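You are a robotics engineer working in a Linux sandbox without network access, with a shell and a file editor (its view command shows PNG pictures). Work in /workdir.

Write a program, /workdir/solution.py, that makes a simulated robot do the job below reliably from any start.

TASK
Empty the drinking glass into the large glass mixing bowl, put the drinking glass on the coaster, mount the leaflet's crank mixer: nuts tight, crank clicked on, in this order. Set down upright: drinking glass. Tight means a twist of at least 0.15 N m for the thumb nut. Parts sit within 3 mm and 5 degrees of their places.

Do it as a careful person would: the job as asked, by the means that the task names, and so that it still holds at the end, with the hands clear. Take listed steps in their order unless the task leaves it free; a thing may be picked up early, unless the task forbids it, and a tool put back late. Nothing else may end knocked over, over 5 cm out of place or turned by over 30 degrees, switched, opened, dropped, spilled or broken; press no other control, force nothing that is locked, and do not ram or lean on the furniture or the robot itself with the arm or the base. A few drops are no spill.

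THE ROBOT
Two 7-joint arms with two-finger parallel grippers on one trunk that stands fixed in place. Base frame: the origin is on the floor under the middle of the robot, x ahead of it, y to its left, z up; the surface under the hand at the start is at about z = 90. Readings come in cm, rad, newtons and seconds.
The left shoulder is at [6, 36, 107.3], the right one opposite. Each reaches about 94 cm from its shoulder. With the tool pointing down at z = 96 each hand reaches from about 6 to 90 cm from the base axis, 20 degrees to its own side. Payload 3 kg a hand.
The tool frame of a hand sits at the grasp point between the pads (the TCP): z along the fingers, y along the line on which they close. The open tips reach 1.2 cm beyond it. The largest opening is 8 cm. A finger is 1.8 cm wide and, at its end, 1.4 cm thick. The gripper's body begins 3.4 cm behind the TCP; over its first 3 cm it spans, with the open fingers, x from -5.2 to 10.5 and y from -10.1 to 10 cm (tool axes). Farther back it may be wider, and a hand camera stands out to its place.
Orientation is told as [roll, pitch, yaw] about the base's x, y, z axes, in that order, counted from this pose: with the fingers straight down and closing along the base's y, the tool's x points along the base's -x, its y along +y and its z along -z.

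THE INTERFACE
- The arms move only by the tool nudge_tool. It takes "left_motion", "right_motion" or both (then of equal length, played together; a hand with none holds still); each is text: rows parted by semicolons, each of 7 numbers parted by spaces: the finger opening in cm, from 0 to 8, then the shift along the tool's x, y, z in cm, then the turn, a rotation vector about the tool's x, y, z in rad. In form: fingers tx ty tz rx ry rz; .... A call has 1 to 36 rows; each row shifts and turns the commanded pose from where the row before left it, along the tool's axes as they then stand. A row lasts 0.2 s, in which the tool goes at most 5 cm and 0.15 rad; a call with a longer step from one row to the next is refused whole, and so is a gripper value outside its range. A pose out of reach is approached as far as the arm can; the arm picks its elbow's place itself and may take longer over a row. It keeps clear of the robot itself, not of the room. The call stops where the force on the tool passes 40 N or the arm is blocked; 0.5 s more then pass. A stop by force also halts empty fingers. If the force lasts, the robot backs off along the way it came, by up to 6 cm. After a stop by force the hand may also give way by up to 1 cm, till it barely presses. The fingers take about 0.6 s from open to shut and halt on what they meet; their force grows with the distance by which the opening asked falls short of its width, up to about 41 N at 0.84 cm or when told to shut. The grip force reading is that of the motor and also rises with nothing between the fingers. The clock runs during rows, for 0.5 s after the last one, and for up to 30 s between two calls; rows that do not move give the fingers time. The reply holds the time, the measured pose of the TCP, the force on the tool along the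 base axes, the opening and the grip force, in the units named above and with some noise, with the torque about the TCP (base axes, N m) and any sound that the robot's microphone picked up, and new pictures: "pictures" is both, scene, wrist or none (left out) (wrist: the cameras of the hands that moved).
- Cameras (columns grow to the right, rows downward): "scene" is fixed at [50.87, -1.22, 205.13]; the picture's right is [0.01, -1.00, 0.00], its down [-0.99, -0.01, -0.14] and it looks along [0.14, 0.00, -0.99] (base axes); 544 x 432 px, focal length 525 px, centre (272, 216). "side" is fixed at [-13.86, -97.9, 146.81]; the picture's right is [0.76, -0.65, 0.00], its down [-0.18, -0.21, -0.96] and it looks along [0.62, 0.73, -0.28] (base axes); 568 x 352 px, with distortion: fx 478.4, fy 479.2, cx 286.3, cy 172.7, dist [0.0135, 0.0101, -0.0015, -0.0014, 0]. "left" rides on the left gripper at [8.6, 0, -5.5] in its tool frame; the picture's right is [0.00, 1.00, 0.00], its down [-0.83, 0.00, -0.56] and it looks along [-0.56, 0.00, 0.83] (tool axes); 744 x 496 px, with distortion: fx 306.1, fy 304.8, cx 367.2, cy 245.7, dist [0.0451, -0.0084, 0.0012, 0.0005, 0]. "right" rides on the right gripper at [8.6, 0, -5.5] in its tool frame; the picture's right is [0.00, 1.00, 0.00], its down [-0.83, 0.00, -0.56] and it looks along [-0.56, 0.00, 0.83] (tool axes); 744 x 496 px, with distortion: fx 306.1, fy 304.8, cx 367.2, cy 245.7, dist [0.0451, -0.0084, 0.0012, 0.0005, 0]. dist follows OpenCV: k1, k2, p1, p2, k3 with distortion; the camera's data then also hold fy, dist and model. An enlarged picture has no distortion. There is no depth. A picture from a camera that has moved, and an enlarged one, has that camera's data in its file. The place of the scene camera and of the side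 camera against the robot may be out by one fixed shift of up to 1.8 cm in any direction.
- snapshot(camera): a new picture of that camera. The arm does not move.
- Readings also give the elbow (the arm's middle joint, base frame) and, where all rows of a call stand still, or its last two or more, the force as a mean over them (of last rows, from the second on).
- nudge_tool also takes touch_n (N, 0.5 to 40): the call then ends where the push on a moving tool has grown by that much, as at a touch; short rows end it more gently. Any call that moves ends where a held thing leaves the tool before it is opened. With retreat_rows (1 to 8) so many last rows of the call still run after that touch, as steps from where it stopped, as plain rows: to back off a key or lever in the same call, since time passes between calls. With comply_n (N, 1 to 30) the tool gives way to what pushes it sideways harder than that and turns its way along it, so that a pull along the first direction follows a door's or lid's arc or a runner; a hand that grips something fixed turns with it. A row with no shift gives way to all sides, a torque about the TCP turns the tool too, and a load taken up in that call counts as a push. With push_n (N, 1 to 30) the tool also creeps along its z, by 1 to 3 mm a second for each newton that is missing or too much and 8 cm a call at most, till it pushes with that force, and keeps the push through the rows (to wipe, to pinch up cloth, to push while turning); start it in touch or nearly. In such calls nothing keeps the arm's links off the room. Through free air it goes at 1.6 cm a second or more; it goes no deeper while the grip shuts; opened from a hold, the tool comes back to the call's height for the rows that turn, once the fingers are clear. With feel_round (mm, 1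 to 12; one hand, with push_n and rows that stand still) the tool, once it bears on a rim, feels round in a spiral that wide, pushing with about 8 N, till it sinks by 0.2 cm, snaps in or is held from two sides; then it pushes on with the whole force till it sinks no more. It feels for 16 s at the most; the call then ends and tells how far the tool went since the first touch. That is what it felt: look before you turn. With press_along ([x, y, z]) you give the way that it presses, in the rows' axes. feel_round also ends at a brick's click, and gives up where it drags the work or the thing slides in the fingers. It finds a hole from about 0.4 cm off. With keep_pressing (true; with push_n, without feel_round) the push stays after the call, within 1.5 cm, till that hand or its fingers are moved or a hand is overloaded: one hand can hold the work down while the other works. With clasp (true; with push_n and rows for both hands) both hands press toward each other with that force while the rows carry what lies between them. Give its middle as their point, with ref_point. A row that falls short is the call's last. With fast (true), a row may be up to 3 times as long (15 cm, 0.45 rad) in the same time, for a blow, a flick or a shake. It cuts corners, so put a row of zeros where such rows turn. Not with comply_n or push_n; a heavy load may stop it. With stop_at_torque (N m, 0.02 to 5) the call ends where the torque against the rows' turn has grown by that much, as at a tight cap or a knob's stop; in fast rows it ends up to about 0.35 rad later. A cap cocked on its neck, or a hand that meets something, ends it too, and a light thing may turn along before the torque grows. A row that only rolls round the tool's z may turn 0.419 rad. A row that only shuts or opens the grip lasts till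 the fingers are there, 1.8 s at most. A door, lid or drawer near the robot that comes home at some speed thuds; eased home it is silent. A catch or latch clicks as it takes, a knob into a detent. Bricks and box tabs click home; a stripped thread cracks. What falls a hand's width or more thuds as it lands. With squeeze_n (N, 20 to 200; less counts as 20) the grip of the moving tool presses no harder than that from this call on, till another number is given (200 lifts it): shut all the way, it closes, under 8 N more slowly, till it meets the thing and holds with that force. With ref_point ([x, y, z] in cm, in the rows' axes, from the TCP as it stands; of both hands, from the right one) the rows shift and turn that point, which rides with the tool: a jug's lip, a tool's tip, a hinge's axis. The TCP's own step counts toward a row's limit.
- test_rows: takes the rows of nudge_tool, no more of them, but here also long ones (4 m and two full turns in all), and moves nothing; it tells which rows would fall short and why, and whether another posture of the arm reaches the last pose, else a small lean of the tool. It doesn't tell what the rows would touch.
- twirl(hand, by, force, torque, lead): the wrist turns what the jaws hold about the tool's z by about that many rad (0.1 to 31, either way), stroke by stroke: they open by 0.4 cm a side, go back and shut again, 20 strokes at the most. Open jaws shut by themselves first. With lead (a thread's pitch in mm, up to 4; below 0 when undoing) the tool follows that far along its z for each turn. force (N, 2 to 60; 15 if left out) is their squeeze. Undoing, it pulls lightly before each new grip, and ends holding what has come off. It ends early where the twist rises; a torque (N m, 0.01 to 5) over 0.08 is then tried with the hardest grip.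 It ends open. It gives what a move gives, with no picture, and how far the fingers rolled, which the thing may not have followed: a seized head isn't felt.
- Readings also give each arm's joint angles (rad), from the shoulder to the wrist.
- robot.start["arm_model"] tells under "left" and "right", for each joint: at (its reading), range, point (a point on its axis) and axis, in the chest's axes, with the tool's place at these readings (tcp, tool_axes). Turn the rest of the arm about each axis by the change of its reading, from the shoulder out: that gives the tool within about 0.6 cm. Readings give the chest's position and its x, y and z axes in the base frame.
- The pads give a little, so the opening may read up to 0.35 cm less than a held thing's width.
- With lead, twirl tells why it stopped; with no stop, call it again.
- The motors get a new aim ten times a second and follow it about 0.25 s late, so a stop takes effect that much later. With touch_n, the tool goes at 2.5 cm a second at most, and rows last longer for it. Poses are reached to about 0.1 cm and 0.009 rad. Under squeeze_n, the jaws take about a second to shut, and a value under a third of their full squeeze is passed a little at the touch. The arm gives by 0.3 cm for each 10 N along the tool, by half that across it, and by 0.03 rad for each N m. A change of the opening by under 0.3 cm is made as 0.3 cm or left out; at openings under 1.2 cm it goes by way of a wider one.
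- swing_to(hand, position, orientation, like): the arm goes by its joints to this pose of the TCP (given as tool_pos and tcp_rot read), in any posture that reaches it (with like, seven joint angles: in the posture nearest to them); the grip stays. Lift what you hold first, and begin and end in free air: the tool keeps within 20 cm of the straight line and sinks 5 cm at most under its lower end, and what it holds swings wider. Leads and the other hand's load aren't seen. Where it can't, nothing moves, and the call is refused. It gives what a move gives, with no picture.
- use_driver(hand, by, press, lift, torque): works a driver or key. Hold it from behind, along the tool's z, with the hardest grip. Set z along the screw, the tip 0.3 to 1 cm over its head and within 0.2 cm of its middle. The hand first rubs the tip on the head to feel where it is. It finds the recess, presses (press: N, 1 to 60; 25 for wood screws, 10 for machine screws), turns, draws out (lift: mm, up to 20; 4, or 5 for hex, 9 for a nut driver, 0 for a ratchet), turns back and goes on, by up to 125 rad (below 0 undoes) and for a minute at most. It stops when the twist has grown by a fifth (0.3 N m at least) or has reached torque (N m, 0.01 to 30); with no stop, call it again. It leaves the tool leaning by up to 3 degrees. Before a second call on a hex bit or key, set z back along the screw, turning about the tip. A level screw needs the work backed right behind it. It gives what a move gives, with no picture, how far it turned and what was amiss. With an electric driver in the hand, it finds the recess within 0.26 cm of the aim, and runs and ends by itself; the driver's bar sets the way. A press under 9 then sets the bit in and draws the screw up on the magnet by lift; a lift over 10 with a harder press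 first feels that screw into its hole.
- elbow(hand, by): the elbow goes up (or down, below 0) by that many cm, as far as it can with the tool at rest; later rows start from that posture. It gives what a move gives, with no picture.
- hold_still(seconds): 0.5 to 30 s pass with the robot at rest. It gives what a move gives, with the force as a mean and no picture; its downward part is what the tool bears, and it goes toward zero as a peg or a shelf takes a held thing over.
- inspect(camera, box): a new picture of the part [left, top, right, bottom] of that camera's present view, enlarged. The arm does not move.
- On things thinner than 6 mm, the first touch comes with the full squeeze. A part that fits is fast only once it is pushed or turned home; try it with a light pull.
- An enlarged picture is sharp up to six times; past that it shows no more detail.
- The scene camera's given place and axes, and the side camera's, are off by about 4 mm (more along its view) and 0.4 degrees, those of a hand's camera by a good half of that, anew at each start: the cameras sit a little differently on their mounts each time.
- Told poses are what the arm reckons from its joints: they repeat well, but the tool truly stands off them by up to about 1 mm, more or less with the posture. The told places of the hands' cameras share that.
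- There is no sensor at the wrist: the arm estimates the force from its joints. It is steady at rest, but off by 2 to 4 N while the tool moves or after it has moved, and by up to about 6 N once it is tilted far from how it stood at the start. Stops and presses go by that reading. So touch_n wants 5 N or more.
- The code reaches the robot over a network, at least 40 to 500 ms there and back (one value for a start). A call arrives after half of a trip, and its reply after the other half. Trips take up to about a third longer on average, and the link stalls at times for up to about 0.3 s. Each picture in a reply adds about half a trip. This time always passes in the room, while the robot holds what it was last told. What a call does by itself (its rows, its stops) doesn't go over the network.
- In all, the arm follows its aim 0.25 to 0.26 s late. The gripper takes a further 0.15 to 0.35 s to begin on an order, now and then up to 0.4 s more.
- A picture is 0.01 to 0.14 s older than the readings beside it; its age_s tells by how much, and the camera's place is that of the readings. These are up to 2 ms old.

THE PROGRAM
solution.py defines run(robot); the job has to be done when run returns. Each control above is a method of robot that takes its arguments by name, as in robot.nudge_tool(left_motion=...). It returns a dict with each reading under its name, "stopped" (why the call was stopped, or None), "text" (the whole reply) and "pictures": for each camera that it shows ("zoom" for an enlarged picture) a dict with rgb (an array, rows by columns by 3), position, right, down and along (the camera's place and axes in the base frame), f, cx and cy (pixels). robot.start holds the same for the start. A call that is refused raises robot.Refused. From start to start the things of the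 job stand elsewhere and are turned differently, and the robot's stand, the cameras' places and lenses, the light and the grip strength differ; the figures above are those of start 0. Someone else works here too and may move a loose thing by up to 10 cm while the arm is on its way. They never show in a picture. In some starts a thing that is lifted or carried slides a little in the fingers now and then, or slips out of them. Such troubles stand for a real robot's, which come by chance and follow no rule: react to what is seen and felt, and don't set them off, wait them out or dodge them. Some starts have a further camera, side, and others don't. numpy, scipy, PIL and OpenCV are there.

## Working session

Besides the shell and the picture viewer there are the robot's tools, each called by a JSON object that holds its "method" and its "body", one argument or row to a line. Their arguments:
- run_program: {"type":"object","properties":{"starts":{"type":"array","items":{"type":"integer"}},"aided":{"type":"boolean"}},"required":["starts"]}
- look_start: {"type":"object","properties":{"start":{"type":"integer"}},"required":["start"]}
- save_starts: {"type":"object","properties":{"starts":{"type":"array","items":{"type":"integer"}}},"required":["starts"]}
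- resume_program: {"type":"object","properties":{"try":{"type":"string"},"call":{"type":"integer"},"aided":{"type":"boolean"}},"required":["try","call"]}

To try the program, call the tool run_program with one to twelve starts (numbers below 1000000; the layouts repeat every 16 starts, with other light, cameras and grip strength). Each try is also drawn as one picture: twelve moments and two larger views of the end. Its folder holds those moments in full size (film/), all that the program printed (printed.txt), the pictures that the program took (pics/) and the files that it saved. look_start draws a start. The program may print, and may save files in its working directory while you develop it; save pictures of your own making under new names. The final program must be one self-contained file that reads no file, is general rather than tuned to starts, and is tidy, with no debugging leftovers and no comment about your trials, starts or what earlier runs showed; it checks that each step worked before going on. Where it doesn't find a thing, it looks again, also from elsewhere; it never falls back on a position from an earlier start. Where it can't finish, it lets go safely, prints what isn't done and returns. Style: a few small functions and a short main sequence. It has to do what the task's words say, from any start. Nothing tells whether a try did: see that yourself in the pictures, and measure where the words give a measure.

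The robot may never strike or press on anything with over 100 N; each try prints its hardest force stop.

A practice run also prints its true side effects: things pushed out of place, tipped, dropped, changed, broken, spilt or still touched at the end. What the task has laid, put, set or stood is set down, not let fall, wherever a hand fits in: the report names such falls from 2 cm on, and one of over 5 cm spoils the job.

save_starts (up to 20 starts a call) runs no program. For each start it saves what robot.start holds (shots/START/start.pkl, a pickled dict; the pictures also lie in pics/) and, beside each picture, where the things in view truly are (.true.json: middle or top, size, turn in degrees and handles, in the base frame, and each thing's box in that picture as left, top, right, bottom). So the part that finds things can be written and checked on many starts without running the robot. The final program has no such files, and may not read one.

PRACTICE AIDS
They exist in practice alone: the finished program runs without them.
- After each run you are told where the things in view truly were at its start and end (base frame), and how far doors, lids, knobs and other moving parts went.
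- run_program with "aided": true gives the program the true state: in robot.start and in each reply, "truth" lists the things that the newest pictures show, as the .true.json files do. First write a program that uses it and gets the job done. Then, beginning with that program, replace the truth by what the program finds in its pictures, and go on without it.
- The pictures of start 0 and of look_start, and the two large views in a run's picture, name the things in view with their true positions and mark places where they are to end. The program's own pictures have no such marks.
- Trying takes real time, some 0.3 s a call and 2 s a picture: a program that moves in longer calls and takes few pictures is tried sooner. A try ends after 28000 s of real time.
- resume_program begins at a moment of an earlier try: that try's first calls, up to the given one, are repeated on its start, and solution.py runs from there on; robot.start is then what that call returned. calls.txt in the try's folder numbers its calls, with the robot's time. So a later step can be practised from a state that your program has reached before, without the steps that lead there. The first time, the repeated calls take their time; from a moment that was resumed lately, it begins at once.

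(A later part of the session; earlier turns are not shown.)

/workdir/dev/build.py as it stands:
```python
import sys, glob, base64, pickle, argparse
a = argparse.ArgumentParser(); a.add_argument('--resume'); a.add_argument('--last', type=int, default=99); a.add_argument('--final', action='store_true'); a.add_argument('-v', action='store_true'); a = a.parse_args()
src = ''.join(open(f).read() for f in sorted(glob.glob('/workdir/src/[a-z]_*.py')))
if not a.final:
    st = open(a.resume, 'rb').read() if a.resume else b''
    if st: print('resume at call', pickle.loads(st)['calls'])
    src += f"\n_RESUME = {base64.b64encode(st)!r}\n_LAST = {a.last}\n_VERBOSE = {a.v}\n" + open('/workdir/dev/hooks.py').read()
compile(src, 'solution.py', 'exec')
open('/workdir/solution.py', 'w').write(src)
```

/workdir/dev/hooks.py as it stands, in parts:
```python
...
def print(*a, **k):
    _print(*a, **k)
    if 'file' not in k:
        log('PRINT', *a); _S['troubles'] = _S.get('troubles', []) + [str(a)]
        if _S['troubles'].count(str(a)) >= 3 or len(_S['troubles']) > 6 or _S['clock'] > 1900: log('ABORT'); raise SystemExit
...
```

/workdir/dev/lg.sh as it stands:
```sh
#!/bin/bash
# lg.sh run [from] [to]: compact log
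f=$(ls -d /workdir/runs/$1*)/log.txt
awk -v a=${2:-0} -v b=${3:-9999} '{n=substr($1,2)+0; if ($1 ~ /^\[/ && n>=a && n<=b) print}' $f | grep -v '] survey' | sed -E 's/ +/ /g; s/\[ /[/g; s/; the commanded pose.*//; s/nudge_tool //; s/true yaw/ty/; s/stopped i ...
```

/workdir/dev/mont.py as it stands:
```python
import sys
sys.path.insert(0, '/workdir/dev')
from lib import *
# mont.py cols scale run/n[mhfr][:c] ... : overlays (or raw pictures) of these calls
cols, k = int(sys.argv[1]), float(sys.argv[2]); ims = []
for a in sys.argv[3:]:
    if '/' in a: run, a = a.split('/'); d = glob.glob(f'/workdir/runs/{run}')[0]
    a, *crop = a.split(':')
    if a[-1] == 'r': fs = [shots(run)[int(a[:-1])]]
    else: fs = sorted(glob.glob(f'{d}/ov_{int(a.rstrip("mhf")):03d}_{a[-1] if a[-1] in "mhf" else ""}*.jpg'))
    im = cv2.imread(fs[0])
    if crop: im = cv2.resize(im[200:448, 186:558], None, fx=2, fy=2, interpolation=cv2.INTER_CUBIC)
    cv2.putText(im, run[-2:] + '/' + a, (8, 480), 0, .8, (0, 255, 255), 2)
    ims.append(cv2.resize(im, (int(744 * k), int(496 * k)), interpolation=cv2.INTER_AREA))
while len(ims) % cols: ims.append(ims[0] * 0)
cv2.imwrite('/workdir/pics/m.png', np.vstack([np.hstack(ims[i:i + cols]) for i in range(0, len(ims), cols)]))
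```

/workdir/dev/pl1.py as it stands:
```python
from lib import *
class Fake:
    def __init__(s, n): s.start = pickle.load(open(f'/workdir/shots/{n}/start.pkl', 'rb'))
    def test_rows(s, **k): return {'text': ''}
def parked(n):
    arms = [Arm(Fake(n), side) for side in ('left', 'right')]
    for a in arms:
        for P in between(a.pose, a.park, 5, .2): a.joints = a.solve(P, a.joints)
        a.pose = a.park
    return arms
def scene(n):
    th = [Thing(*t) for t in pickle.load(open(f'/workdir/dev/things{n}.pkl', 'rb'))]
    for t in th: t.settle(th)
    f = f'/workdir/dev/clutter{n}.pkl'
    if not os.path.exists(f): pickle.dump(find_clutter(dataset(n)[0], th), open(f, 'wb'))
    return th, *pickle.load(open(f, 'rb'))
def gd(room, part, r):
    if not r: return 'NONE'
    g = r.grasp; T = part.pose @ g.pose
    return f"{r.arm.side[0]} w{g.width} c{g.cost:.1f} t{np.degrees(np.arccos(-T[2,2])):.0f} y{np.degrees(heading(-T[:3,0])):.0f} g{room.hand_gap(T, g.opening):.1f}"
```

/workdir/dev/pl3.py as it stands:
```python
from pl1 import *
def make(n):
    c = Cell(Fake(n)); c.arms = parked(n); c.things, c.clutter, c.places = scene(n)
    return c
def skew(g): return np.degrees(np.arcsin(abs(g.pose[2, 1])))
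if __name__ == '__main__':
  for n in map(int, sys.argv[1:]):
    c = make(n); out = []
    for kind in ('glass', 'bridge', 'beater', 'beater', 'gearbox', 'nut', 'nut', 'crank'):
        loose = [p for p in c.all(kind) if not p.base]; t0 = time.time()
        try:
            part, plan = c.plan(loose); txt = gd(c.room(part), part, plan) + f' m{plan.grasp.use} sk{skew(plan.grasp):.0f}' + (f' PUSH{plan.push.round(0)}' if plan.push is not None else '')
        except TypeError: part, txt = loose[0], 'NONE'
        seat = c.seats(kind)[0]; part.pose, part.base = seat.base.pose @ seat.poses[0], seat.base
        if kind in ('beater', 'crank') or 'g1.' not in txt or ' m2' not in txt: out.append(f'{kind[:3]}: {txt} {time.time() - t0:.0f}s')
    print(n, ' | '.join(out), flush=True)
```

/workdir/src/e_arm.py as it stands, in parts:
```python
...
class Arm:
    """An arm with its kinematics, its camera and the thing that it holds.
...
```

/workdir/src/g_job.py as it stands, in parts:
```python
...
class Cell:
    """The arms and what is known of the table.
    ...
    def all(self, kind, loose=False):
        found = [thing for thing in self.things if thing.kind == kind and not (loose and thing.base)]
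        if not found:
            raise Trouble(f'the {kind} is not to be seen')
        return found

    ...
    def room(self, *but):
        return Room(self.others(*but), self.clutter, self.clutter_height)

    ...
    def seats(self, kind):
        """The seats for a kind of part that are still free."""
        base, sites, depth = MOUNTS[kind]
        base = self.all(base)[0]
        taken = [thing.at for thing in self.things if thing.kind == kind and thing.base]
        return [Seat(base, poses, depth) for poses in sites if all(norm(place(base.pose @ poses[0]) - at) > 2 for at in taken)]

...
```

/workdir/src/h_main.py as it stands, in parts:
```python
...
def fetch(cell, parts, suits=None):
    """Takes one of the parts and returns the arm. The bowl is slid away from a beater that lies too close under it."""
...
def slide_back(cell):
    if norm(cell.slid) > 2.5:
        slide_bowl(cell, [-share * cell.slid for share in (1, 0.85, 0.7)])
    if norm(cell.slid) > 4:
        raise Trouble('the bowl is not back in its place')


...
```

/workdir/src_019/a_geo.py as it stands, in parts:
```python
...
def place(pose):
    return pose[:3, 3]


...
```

```bash
cd /workdir/dev && cat > t6.py <<'EOF'
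from pl3 import *
Cell.overview = lambda s: None
def app(s, room, part, plan): print('  grasp', plan.arm.side, place(plan.grasp.pose).round(1), gd(room, part, plan))
Cell.approach = app; Arm.set_fingers = lambda *a: None; Cell.let_go = lambda s: None
Arm.drag = lambda s, m, f: (print('  drag', m.round(1)), m)[1]
Cell.take = lambda s, part, plan: print('  take', gd(s.room(part), part, plan), plan.grasp.use, plan.push)
for n in map(int, sys.argv[1:]):
    c = make(n); print(n)
    for kind in ('glass', 'bridge', 'beater'):
        part, plan = c.plan(c.all(kind, True))
        seat = c.seats(kind)[0]; part.pose, part.base = seat.base.pose @ seat.poses[0], seat.base
    for _ in range(3):
        try: fetch(c, c.all('beater', True)); break
        except Trouble as e: print(' ', e)
    part = c.all('beater', True)[0]; seat = c.seats('beater')[0]; part.pose, part.base = seat.base.pose @ seat.poses[0], seat.base
    slide_back(c); print(c.slid)
EOF
OMP_NUM_THREADS=1 python t6.py 7 10
```

```text
7
  grasp right [-9.6 -5.6  9.6] r w0.5 c0.1 t8 y-60 g1.5
  drag [-8.7 -2.3  0. ]
  no hand can get at the beater
  take l w3.7 c0.3 t17 y-81 g1.1 1 None
  grasp left [9.6 5.6 9.6] l w0.5 c0.1 t8 y-60 g1.0
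  drag [ 8.7  2.3 -0. ]
[0. 0. 0.]
10
  grasp right [-7.8 -7.8  9.6] r w0.5 c0.1 t8 y-45 g1.5
  drag [-4.5 -7.8  0. ]
  no hand can get at the beater
  take l w3.7 c0.1 t7 y88 g0.8 1 None
  grasp left [7.8 7.8 9.6] l w0.5 c0.1 t8 y-45 g0.9
  drag [ 4.5  7.8 -0. ]
[0. 0. 0.]
```

```bash
cd /workdir && python dev/build.py
```

```text
(no output)
```

{"method": "run_program", "body": {
  "starts": [23,26,18,25],
  "aided": true
}}

```text
start 23: the program ran to its end; ended at 996 s after 538 calls; force stops 0; side effects: none; picture: runs/021_start23/film.png
truly, at the start (base frame, cm): drinking glass middle [74.2, -24.2, 95.4], turned -2.0 degrees; large glass mixing bowl middle [63.6, -3.8, 95.2], turned 2.0 degrees; coaster top [68.5, -37.2, 90.5], turned -84.0 degrees; mixer bridge middle [59.0, 26.5, 93.3], turned 0.0 degrees; beater middle [78.7, -0.9, 91.7], turned 1.0 degrees; beater middle [75.7, 14.8, 97.4], turned -90.0 degrees; gearbox middle [48.8, 14.7, 93.1], turned -6.0 degrees; thumb nut middle [48.5, -25.9, 91.6], turned -81.0 degrees; thumb nut middle [49.6, -32.8, 91.6], turned -81.0 degrees; crank middle [55.4, -28.3, 93.1], turned -81.0 degrees; crank board middle [52.5, -28.8, 90.8], turned -81.0 degrees; glass flour bowl middle [59.0, -51.5, 94.5], turned -70.0 degrees
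truly, at the end (base frame, cm): drinking glass middle [68.5, -37.3, 96.0], turned 161.0 degrees; large glass mixing bowl middle [63.5, -3.6, 95.2], turned 2.0 degrees; coaster top [68.5, -37.2, 90.5], turned -84.0 degrees; mixer bridge middle [63.7, -3.7, 101.6], turned 90.0 degrees; beater middle [63.7, -5.9, 97.5], turned 77.0 degrees; beater middle [63.6, -1.5, 97.5], turned -100.0 degrees; gearbox middle [63.6, -3.7, 104.3], turned -90.0 degrees; thumb nut middle [63.7, -11.9, 103.2], turned -79.0 degrees; thumb nut middle [63.7, 4.5, 103.2], turned -103.0 degrees; crank middle [63.5, -6.5, 107.7], turned -91.0 degrees; kitchen scale tare button middle [49.4, 57.5, 91.9], slid to -0.0 (shut 0.0, open 0.2); glass flour bowl middle [59.0, -51.5, 94.5], turned -70.0 degrees; balloon whisk middle [62.8, 37.5, 92.2], turned 4.0 degrees; crank board middle [52.5, -28.8, 90.8], turned -81.0 degrees; tablespoon middle [59.0, 46.0, 90.9], turned -2.0 degrees; kitchen scale middle [58.0, 63.0, 90.9], turned -90.0 degrees
truly, parts that move: kitchen scale tare button slides from 0 (shut) to 2 (open) mm: -0 at the start, -0 to -0 on the way, -0 at the end
no hand can get at the beater

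start 26: the program ran to its end; ended at 383 s after 209 calls; force stops 0; side effects: mx bridge is still touched; picture: runs/021_start26/film.png
truly, at the start (base frame, cm): drinking glass middle [73.8, -13.8, 95.4], turned -97.0 degrees; large glass mixing bowl middle [70.0, 5.0, 95.2], turned -90.0 degrees; coaster top [80.2, -28.1, 90.5], turned -109.0 degrees; mixer bridge middle [64.0, 36.5, 93.3], turned 0.0 degrees; beater middle [80.2, 21.5, 92.1], turned 0.0 degrees; beater middle [81.4, 30.0, 92.4], turned -113.0 degrees; gearbox middle [60.9, 26.0, 93.1], turned 0.0 degrees; thumb nut middle [53.7, -16.0, 91.6], turned -90.0 degrees; thumb nut middle [53.7, -23.0, 91.6], turned -90.0 degrees; crank middle [62.6, -17.9, 92.0], turned 116.0 degrees; mixer board middle [67.5, 31.0, 95.6], turned -90.0 degrees
truly, at the end (base frame, cm): drinking glass middle [80.2, -28.2, 96.0], turned 68.0 degrees; large glass mixing bowl middle [70.0, 5.0, 95.2], turned -90.0 degrees; coaster top [80.2, -28.1, 90.5], turned -109.0 degrees; mixer bridge middle [70.0, 5.0, 104.3], turned -90.0 degrees; beater middle [80.2, 21.5, 92.1], turned 0.0 degrees; beater middle [82.0, 31.2, 92.4], turned -113.0 degrees; gearbox middle [60.9, 26.0, 93.1], turned 0.0 degrees; thumb nut middle [53.7, -16.0, 91.6], turned -90.0 degrees; thumb nut middle [53.7, -23.0, 91.6], turned -90.0 degrees; crank middle [62.6, -17.9, 92.0], turned 116.0 degrees; crank board middle [57.2, -19.5, 90.8], turned -90.0 degrees; mixer leaflet middle [100.9, 6.1, 103.3], turned -84.0 degrees; coaster middle [80.2, -28.1, 90.3], turned -109.0 degrees; mixer board middle [67.5, 31.0, 95.6], turned -90.0 degrees; glass flour bowl middle [64.0, -41.5, 94.5], turned -70.0 degrees
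truly, parts that move: kitchen scale tare button slides from 0 (shut) to 2 (open) mm: -0 at the start, -0 to -0 on the way, -0 at the end
the left arm fell short: stopped in row 6 (left hand): the held thing left the tool; the commanded pose is now the measured one
the bowl is not where it was
the bowl is not where it was
the bowl is not where it was

start 18: the program ran to its end; ended at 1147 s after 605 calls; force stops 0; side effects: none; picture: runs/021_start18/film.png
truly, at the start (base frame, cm): drinking glass middle [70.6, -22.9, 95.4], turned -80.0 degrees; large glass mixing bowl middle [70.0, -5.0, 95.2], turned -90.0 degrees; coaster top [74.6, -36.8, 90.5], turned -96.0 degrees; mixer bridge middle [63.9, 26.4, 93.3], turned 0.0 degrees; beater middle [73.8, 14.7, 97.4], turned -90.0 degrees; beater middle [82.2, 21.3, 92.0], turned 79.0 degrees; gearbox middle [58.7, 13.3, 93.1], turned -169.0 degrees; thumb nut middle [53.7, -26.0, 91.6], turned -90.0 degrees; thumb nut middle [53.7, -33.0, 91.6], turned -90.0 degrees; crank middle [61.9, -34.0, 91.8], turned -170.0 degrees; mixer board middle [67.4, 20.9, 95.6], turned -90.0 degrees; crank board middle [57.2, -29.5, 90.8], turned -90.0 degrees
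truly, at the end (base frame, cm): drinking glass middle [75.3, -37.0, 96.0], turned 114.0 degrees; large glass mixing bowl middle [70.0, -5.1, 95.2], turned -91.0 degrees; coaster top [74.7, -36.8, 90.5], turned -96.0 degrees; mixer bridge middle [70.1, -4.9, 101.6], turned -90.0 degrees; beater middle [70.1, -2.7, 97.5], turned -89.0 degrees; beater middle [70.0, -7.0, 97.5], turned 147.0 degrees; gearbox middle [70.0, -4.9, 104.3], turned -90.0 degrees; thumb nut middle [70.1, 3.3, 103.2], turned -106.0 degrees; thumb nut middle [70.1, -13.1, 103.2], turned -111.0 degrees; crank middle [70.0, -7.7, 107.7], turned -90.0 degrees; glass flour bowl middle [64.0, -51.5, 94.5], turned -70.0 degrees; balloon whisk middle [67.8, 37.5, 92.2], turned 4.0 degrees; crank board middle [57.2, -29.5, 90.8], turned -90.0 degrees
truly, parts that move: kitchen scale tare button slides from 0 (shut) to 2 (open) mm: -0 at the start, -0 to -0 on the way, -0 at the end
the left arm fell short: stopped in row 4 (left hand): the held thing left the tool; the commanded pose is now the measured one
the right arm fell short: stopped in row 4 (right hand): the held thing left the tool; the commanded pose is now the measured one

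start 25: the program ran to its end; ended at 593 s after 310 calls; force stops 0; side effects: none; picture: runs/021_start25/film.png
truly, at the start (base frame, cm): drinking glass middle [65.9, -14.3, 95.4], turned -91.0 degrees; large glass mixing bowl middle [65.0, 5.0, 95.2], turned -90.0 degrees; coaster top [69.6, -28.5, 90.5], turned -101.0 degrees; mixer bridge middle [59.0, 36.5, 93.3], turned 0.0 degrees; beater middle [68.0, 27.8, 97.1], turned 123.0 degrees; beater middle [77.7, 29.6, 92.1], turned 110.0 degrees; gearbox middle [52.4, 23.3, 93.1], turned 180.0 degrees; thumb nut middle [48.6, -15.2, 91.6], turned -94.0 degrees; thumb nut middle [43.9, -37.1, 90.8], turned -169.0 degrees; crank middle [54.8, -19.2, 93.1], turned -94.0 degrees; crank board middle [51.8, -18.9, 90.8], turned -94.0 degrees; mixer board middle [62.5, 31.0, 95.6], turned -90.0 degrees; glass flour bowl middle [59.0, -41.5, 94.5], turned -70.0 degrees
truly, at the end (base frame, cm): drinking glass middle [69.6, -28.5, 96.0], turned 58.0 degrees; large glass mixing bowl middle [65.0, 5.0, 95.2], turned -90.0 degrees; mixer bridge middle [65.0, 5.1, 101.7], turned -90.0 degrees; beater middle [68.7, 26.6, 92.5], turned 73.0 degrees; beater middle [77.5, 29.9, 92.0], turned -73.0 degrees; gearbox middle [52.4, 23.3, 93.1], turned 180.0 degrees; thumb nut middle [48.6, -15.2, 91.6], turned -94.0 degrees; thumb nut middle [43.9, -37.1, 90.8], turned -169.0 degrees; crank middle [54.8, -19.2, 93.1], turned -94.0 degrees; mixer board middle [62.5, 30.9, 95.6], turned -90.0 degrees; paprika jar middle [92.0, 50.0, 95.0], turned -78.0 degrees; lid middle [92.0, 50.0, 99.4], turned -78.0 degrees; balloon whisk middle [62.8, 47.5, 92.2], turned 4.0 degrees; tablespoon middle [59.0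, 56.0, 90.9], turned -2.0 degrees; mixer leaflet middle [92.0, 8.0, 103.3], turned -90.0 degrees; small glass bowl middle [78.5, 65.0, 92.7], turned -90.0 degrees
truly, parts that move: kitchen scale tare button slides from 0 (shut) to 2 (open) mm: -0 at the start, -0 to -0 on the way, -0 at the end
the fingers have no good hold on the beater
the left arm fell short: stopped in row 6 (left hand): the held thing left the tool; the commanded pose is now the measured one
the beater is not where it was
the beater is not where it was
the beater had to be pushed free
the beater is not where it was
```

```bash
cd /workdir; W=160 dev/lg.sh 021_start26 60 230
```

```text
[62] meas glass [0.38] n1 moved 0.18 at [80.18 -28.52 96. ] yaw 165.1 tilt 0.0 ERR [-0.02 -0.32 0. ] ty 68.0 tilt 0
[62] put done
[62] ==== step 2 mount bridge clock 134.1 real 291
[68] meas bowl [0.41] n1 moved 0.18 at [69.89 5.07 95.15] yaw 0.0 tilt 0.0 ERR [-0.11 0.07 -0.05] ty -90.0 tilt 0
[71] planned in 0 s
[71] approach bridge left w 4.8 use 2 [63.97 36.44 93. ] lean 0 yaw -0 None
[74] meas bridge [0.76] n1 moved 0.08 at [63.99 36.49 93.3 ] yaw -0.1 tilt 0.0 ERR [-0.01 -0.01 0. ] ty 0.0 tilt 0
[77] meas bridge [0.78] n2 moved 0.03 at [64. 36.5 93.3] yaw -0.2 tilt 0.0 ERR [-0. 0. 0.] ty 0.0 tilt 0
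[78] at [63.97 36.51 93.08] lean 0 yaw 0 q [0.16 0.27 -0.17 2.1 0.07 0.76 -0.05]
[80] meas bridge [0.86] n1 moved 0.06 at [64.01 36.53 93.3 ] yaw -0.1 tilt 0.0 ERR [0.01 0.03 -0. ] ty 0.0 tilt 0
[80] closed 4.78 39.5
[81] left {} [64.0, 36.44, 105.38] F [-0.4, 0.7, 0.2] op 0.0 ['r 6: the held thing left the tool
[81] TROUBLE in go the left arm fell short: r 6: the held thing left the tool
[81] PRINT the left arm fell short: r 6: the held thing left the tool
[81] LETGO
[115] meas bowl [0.44] n1 moved 0.09 at [69.91 5.03 95.15] yaw 0.0 tilt 0.0 ERR [-0.09 0.03 -0.05] ty -90.0 tilt 0
[118] planned in 0 s
[118] approach bridge left w 4.8 use 2 [68.74 36.7 93. ] lean 0 yaw 0 None
[121] meas bridge [0.82] n1 moved 0.13 at [63.76 36.75 93.3 ] yaw 0.2 tilt 0.0 ERR [0.06 0.05 0. ] ty 0.0 tilt 0
[124] meas bridge [0.81] n2 moved 0.04 at [63.76 36.75 93.3 ] yaw 0.2 tilt 0.0 ERR [0.06 0.05 0. ] ty 0.0 tilt 0
[125] at [68.76 36.76 93.04] lean 0 yaw 0 q [0.4 0.43 -0.44 1.9 0.24 0.85 -0.16]
[127] meas bridge [0.76] n1 moved 0.05 at [63.75 36.73 93.3 ] yaw 0.1 tilt 0.0 ERR [0.05 0.03 0. ] ty 0.0 tilt 0
[127] closed 4.76 38.9
[129] held bridge [0.66, 0.68, 0.68] 0.68 slid 0.04 w 4.74 at [63.76 36.71 105.72] yaw 0.1 tilt 0.0 ERR [-0.04 0.01 0.02] ty 0.0 tilt 0
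[131] lower bridge on bowl [69.91 10.04 101.39] lean 0 yaw 90
[133] held bridge [0.74, 0.75, 0.75] 0.75 slid 0.07 w 4.74 at [69.95 5.04 104.65] yaw 90.7 tilt 0.1 ERR [0.05 0.04 -0.05] ty 91.0 tilt 0
[133] TROUBLE in measure the bowl is not where it was [0.09]
[133] PRINT the bowl is not where it was
[133] LETGO
[135] held bridge [0.75, 0.75, 0.75] 0.75 slid 0.03 w 4.74 at [69.96 5.05 104.65] yaw 90.7 tilt 0.1 ERR [0.06 0.05 -0.05] ty 91.0 tilt 0
[165] meas bowl [0.39] n1 moved 0.28 at [70.05 4.79 95.15] yaw 0.0 tilt 0.0 ERR [0.05 -0.21 -0.05] ty -90.0 tilt 0
[169] lower bridge on bowl [70.01 9.79 101.4 ] lean 0 yaw 90
[171] held bridge [0.53, 0.59, 0.75] 0.75 slid 1.10 w 4.74 at [70.04 4.84 104.31] yaw 90.0 tilt 3.3 ERR [0.04 0.14 0.01] ty 90.0 tilt 3
[171] TROUBLE in measure the bowl is not where it was [0.08]
[171] PRINT the bowl is not where it was
[171] LETGO
[173] held bridge [0.75, 0.75, 0.75] 0.75 slid 0.02 w 4.74 at [70.05 4.86 104.3 ] yaw 90.0 tilt 3.3 ERR [0.05 0.16 -0.1 ] ty 90.0 tilt 3
[203] meas bowl [0.38] n1 moved 0.04 at [70.06 4.78 95.15] yaw 0.0 tilt 0.0 ERR [0.06 -0.22 -0.05] ty -90.0 tilt 0
[207] lower bridge on bowl [70.07 -0.17 101.5 ] lean 3 yaw -90
[209] held bridge [0.45, 0.45, 0.7] 0.7 slid 1.52 w 4.74 at [70.02 5.01 104.26] yaw -90.0 tilt 4.9 ERR [0.02 0.01 -0.04] ty -90.0 tilt 5
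[209] TROUBLE in measure the bowl is not where it was [0.02]
[209] PRINT the bowl is not where it was
[209] ABORT
[209] end clock 382.4 real 476
```

```bash
cd /workdir && W=160 dev/lg.sh 021_start25 88 330
```

```text
[90] left [64.95, 5.07, 101.33] F [1.4, 0.1, -0.5] op 4.79 ["r 22: TOUCH
[91] held bridge [0.75, 0.75, 0.76] 0.76 slid 0.05 w 4.79 at [64.97 5.09 101.62] yaw -90.4 tilt 0.1 ERR [-0.03 -0.01 -0.08] ty -90.0 tilt 0
[91] lowered True off [0.06 0.04 -0.03] dist 0.17 q [0.49 0.41 -0.01 1.66 0.01 1.07 -1.1 ]
[94] meas bridge [0.75] n1 moved 0.22 at [64.98 5.11 101.65] yaw -90.5 tilt 0.0 ERR [-0.02 0.01 -0.05] ty -90.0 tilt 0
[94] put done
[94] ==== step 3 mount beater clock 182.0 real 326
[97] planned in 8 s
[97] approach beater left w 1.4 use 2 [67.79 29.05 102.53] lean 8 yaw -45 None
[100] meas beater [0.53] n1 moved 0.47 at [68.36 28.21 96.88] yaw 0.1 tilt 9.8 ERR [0.36 0.41 -0.22] ty 122.0 tilt 14
[103] meas beater [0.37] n2 moved 0.43 at [68.26 28.06 96.93] yaw -0.1 tilt 11.3 ERR [-0.14 2.46 4.53] ty 171.0 tilt 86
[104] at [67.89 29.06 102.55] lean 11 yaw -45 q [0.27 0.23 -0.21 1.92 0.28 0.94 -0.89]
[105] TROUBLE in close the fingers have no good hold on the beater [0.37]
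[105] PRINT the fingers have no good hold on the beater
[105] LETGO
[139] planned in 4 s
[139] approach beater left w 3.7 use 1 [81.24 31.08 92.14] lean 10 yaw 10 None
[142] meas beater [0.65] n1 moved 0.20 at [77.68 29.76 91.98] yaw -160.1 tilt 92.3 ERR [-0.02 0.16 -0.12] ty 110.0 tilt 92
[145] meas beater [0.66] n2 moved 0.13 at [77.68 29.69 92.01] yaw -160.1 tilt 92.1 ERR [-0.02 0.09 -0.09] ty 110.0 tilt 92
[146] at [81.33 31.06 91.9 ] lean 10 yaw 10 q [0.33 0.85 -0.44 1.25 0.56 1.12 -0.05]
[148] meas beater [0.62] n1 moved 0.10 at [77.72 29.75 92.03] yaw -160.1 tilt 92.3 ERR [0.02 0.15 -0.07] ty 110.0 tilt 92
[148] closed 3.57 37.2
[149] left {} [82.08, 33.96, 99.94] F [-0.1, 1.3, 0.1] op 0.0 ['r 6: the held thing left the tool
[149] TROUBLE in go the left arm fell short: r 6: the held thing left the tool
[149] PRINT the left arm fell short: r 6: the held thing left the tool
[149] LETGO
[181] planned in 8 s
[181] approach beater left w 3.7 use 1 [67.81 29.9 93.31] lean 26 yaw 98 None
[184] meas beater [0.62] n1 moved 0.36 at [68.36 25.71 92.38] yaw 97.9 tilt 85.9 ERR [-0.04 0.11 -0.02] ty 172.0 tilt 86
[187] meas beater [0.63] n2 moved 0.04 at [68.35 25.71 92.35] yaw 97.9 tilt 85.8 ERR [-0.05 0.11 -0.05] ty 172.0 tilt 86
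[188] at [67.86 29.8 93.27] lean 24 yaw 97 q [0.57 0.45 -0.6 1.94 0.84 0.96 1.17]
[190] TROUBLE in measure the beater is not where it was [0.0]
[190] PRINT the beater is not where it was
[190] LETGO
[224] planned in 22 s
[224] approach beater left w 3.7 use 1 [67.63 29.8 93.25] lean 29 yaw 111 None
[227] meas beater [0.46] n1 moved 0.21 at [68.34 25.64 92.42] yaw 98.3 tilt 87.1 ERR [-0.06 0.04 0.02] ty 174.0 tilt 86
[230] meas beater [0.46] n2 moved 0.04 at [68.35 25.64 92.42] yaw 98.3 tilt 87.4 ERR [-0.05 0.04 0.02] ty 174.0 tilt 86
[231] at [67.6 29.69 93.16] lean 30 yaw 112 q [0.72 0.37 -0.66 2.13 1.18 0.58 1.16]
[233] TROUBLE in measure the beater is not where it was [0.0]
[233] PRINT the beater is not where it was
[233] LETGO
[253] swing left
[267] planned in 21 s
[267] approach beater left w 1.4 use 1 [67.57 31.38 93.22] lean 25 yaw -82 [-6.94 -0.92 0.1 ]
[270] meas beater [0.66] n1 moved 0.19 at [68.32 25.65 92.36] yaw 98.0 tilt 86.4 ERR [0.02 0.15 -0.04] ty 173.0 tilt 86
[273] meas beater [0.74] n2 moved 0.03 at [68.3 25.66 92.36] yaw 97.9 tilt 86.2 ERR [0. 0.16 -0.04] ty 173.0 tilt 86
[274] at [67.61 31.42 93.25] lean 24 yaw -84 q [0.4 0.41 -0.45 1.95 0.77 0.93 -1.98]
[275] dragged [-6.94 -0.92 0.1 ] [-6.93 -0.93 0. ] w 2.96 [-0.8, 1.8, -0.6]
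[275] TROUBLE in take the beater had to be pushed free [0.74]
[275] PRINT the beater had to be pushed free
[275] LETGO
[307] planned in 17 s
[307] approach beater left w 3.7 use 1 [80.2 30.96 92.52] lean 51 yaw 136 [2.19 4.49 0.1 ]
[310] TROUBLE in measure the beater is not where it was [0.25]
[310] PRINT the beater is not where it was
[310] ABORT
[310] end clock 592.9 real 649
```

```bash
cd /workdir && OMP_NUM_THREADS=1 python dev/mont.py 3 0.7 021_start26/133f 171f 209f 021_start25/100m 103m 190f 233f 310f 148m
```

```text
(no output)
```

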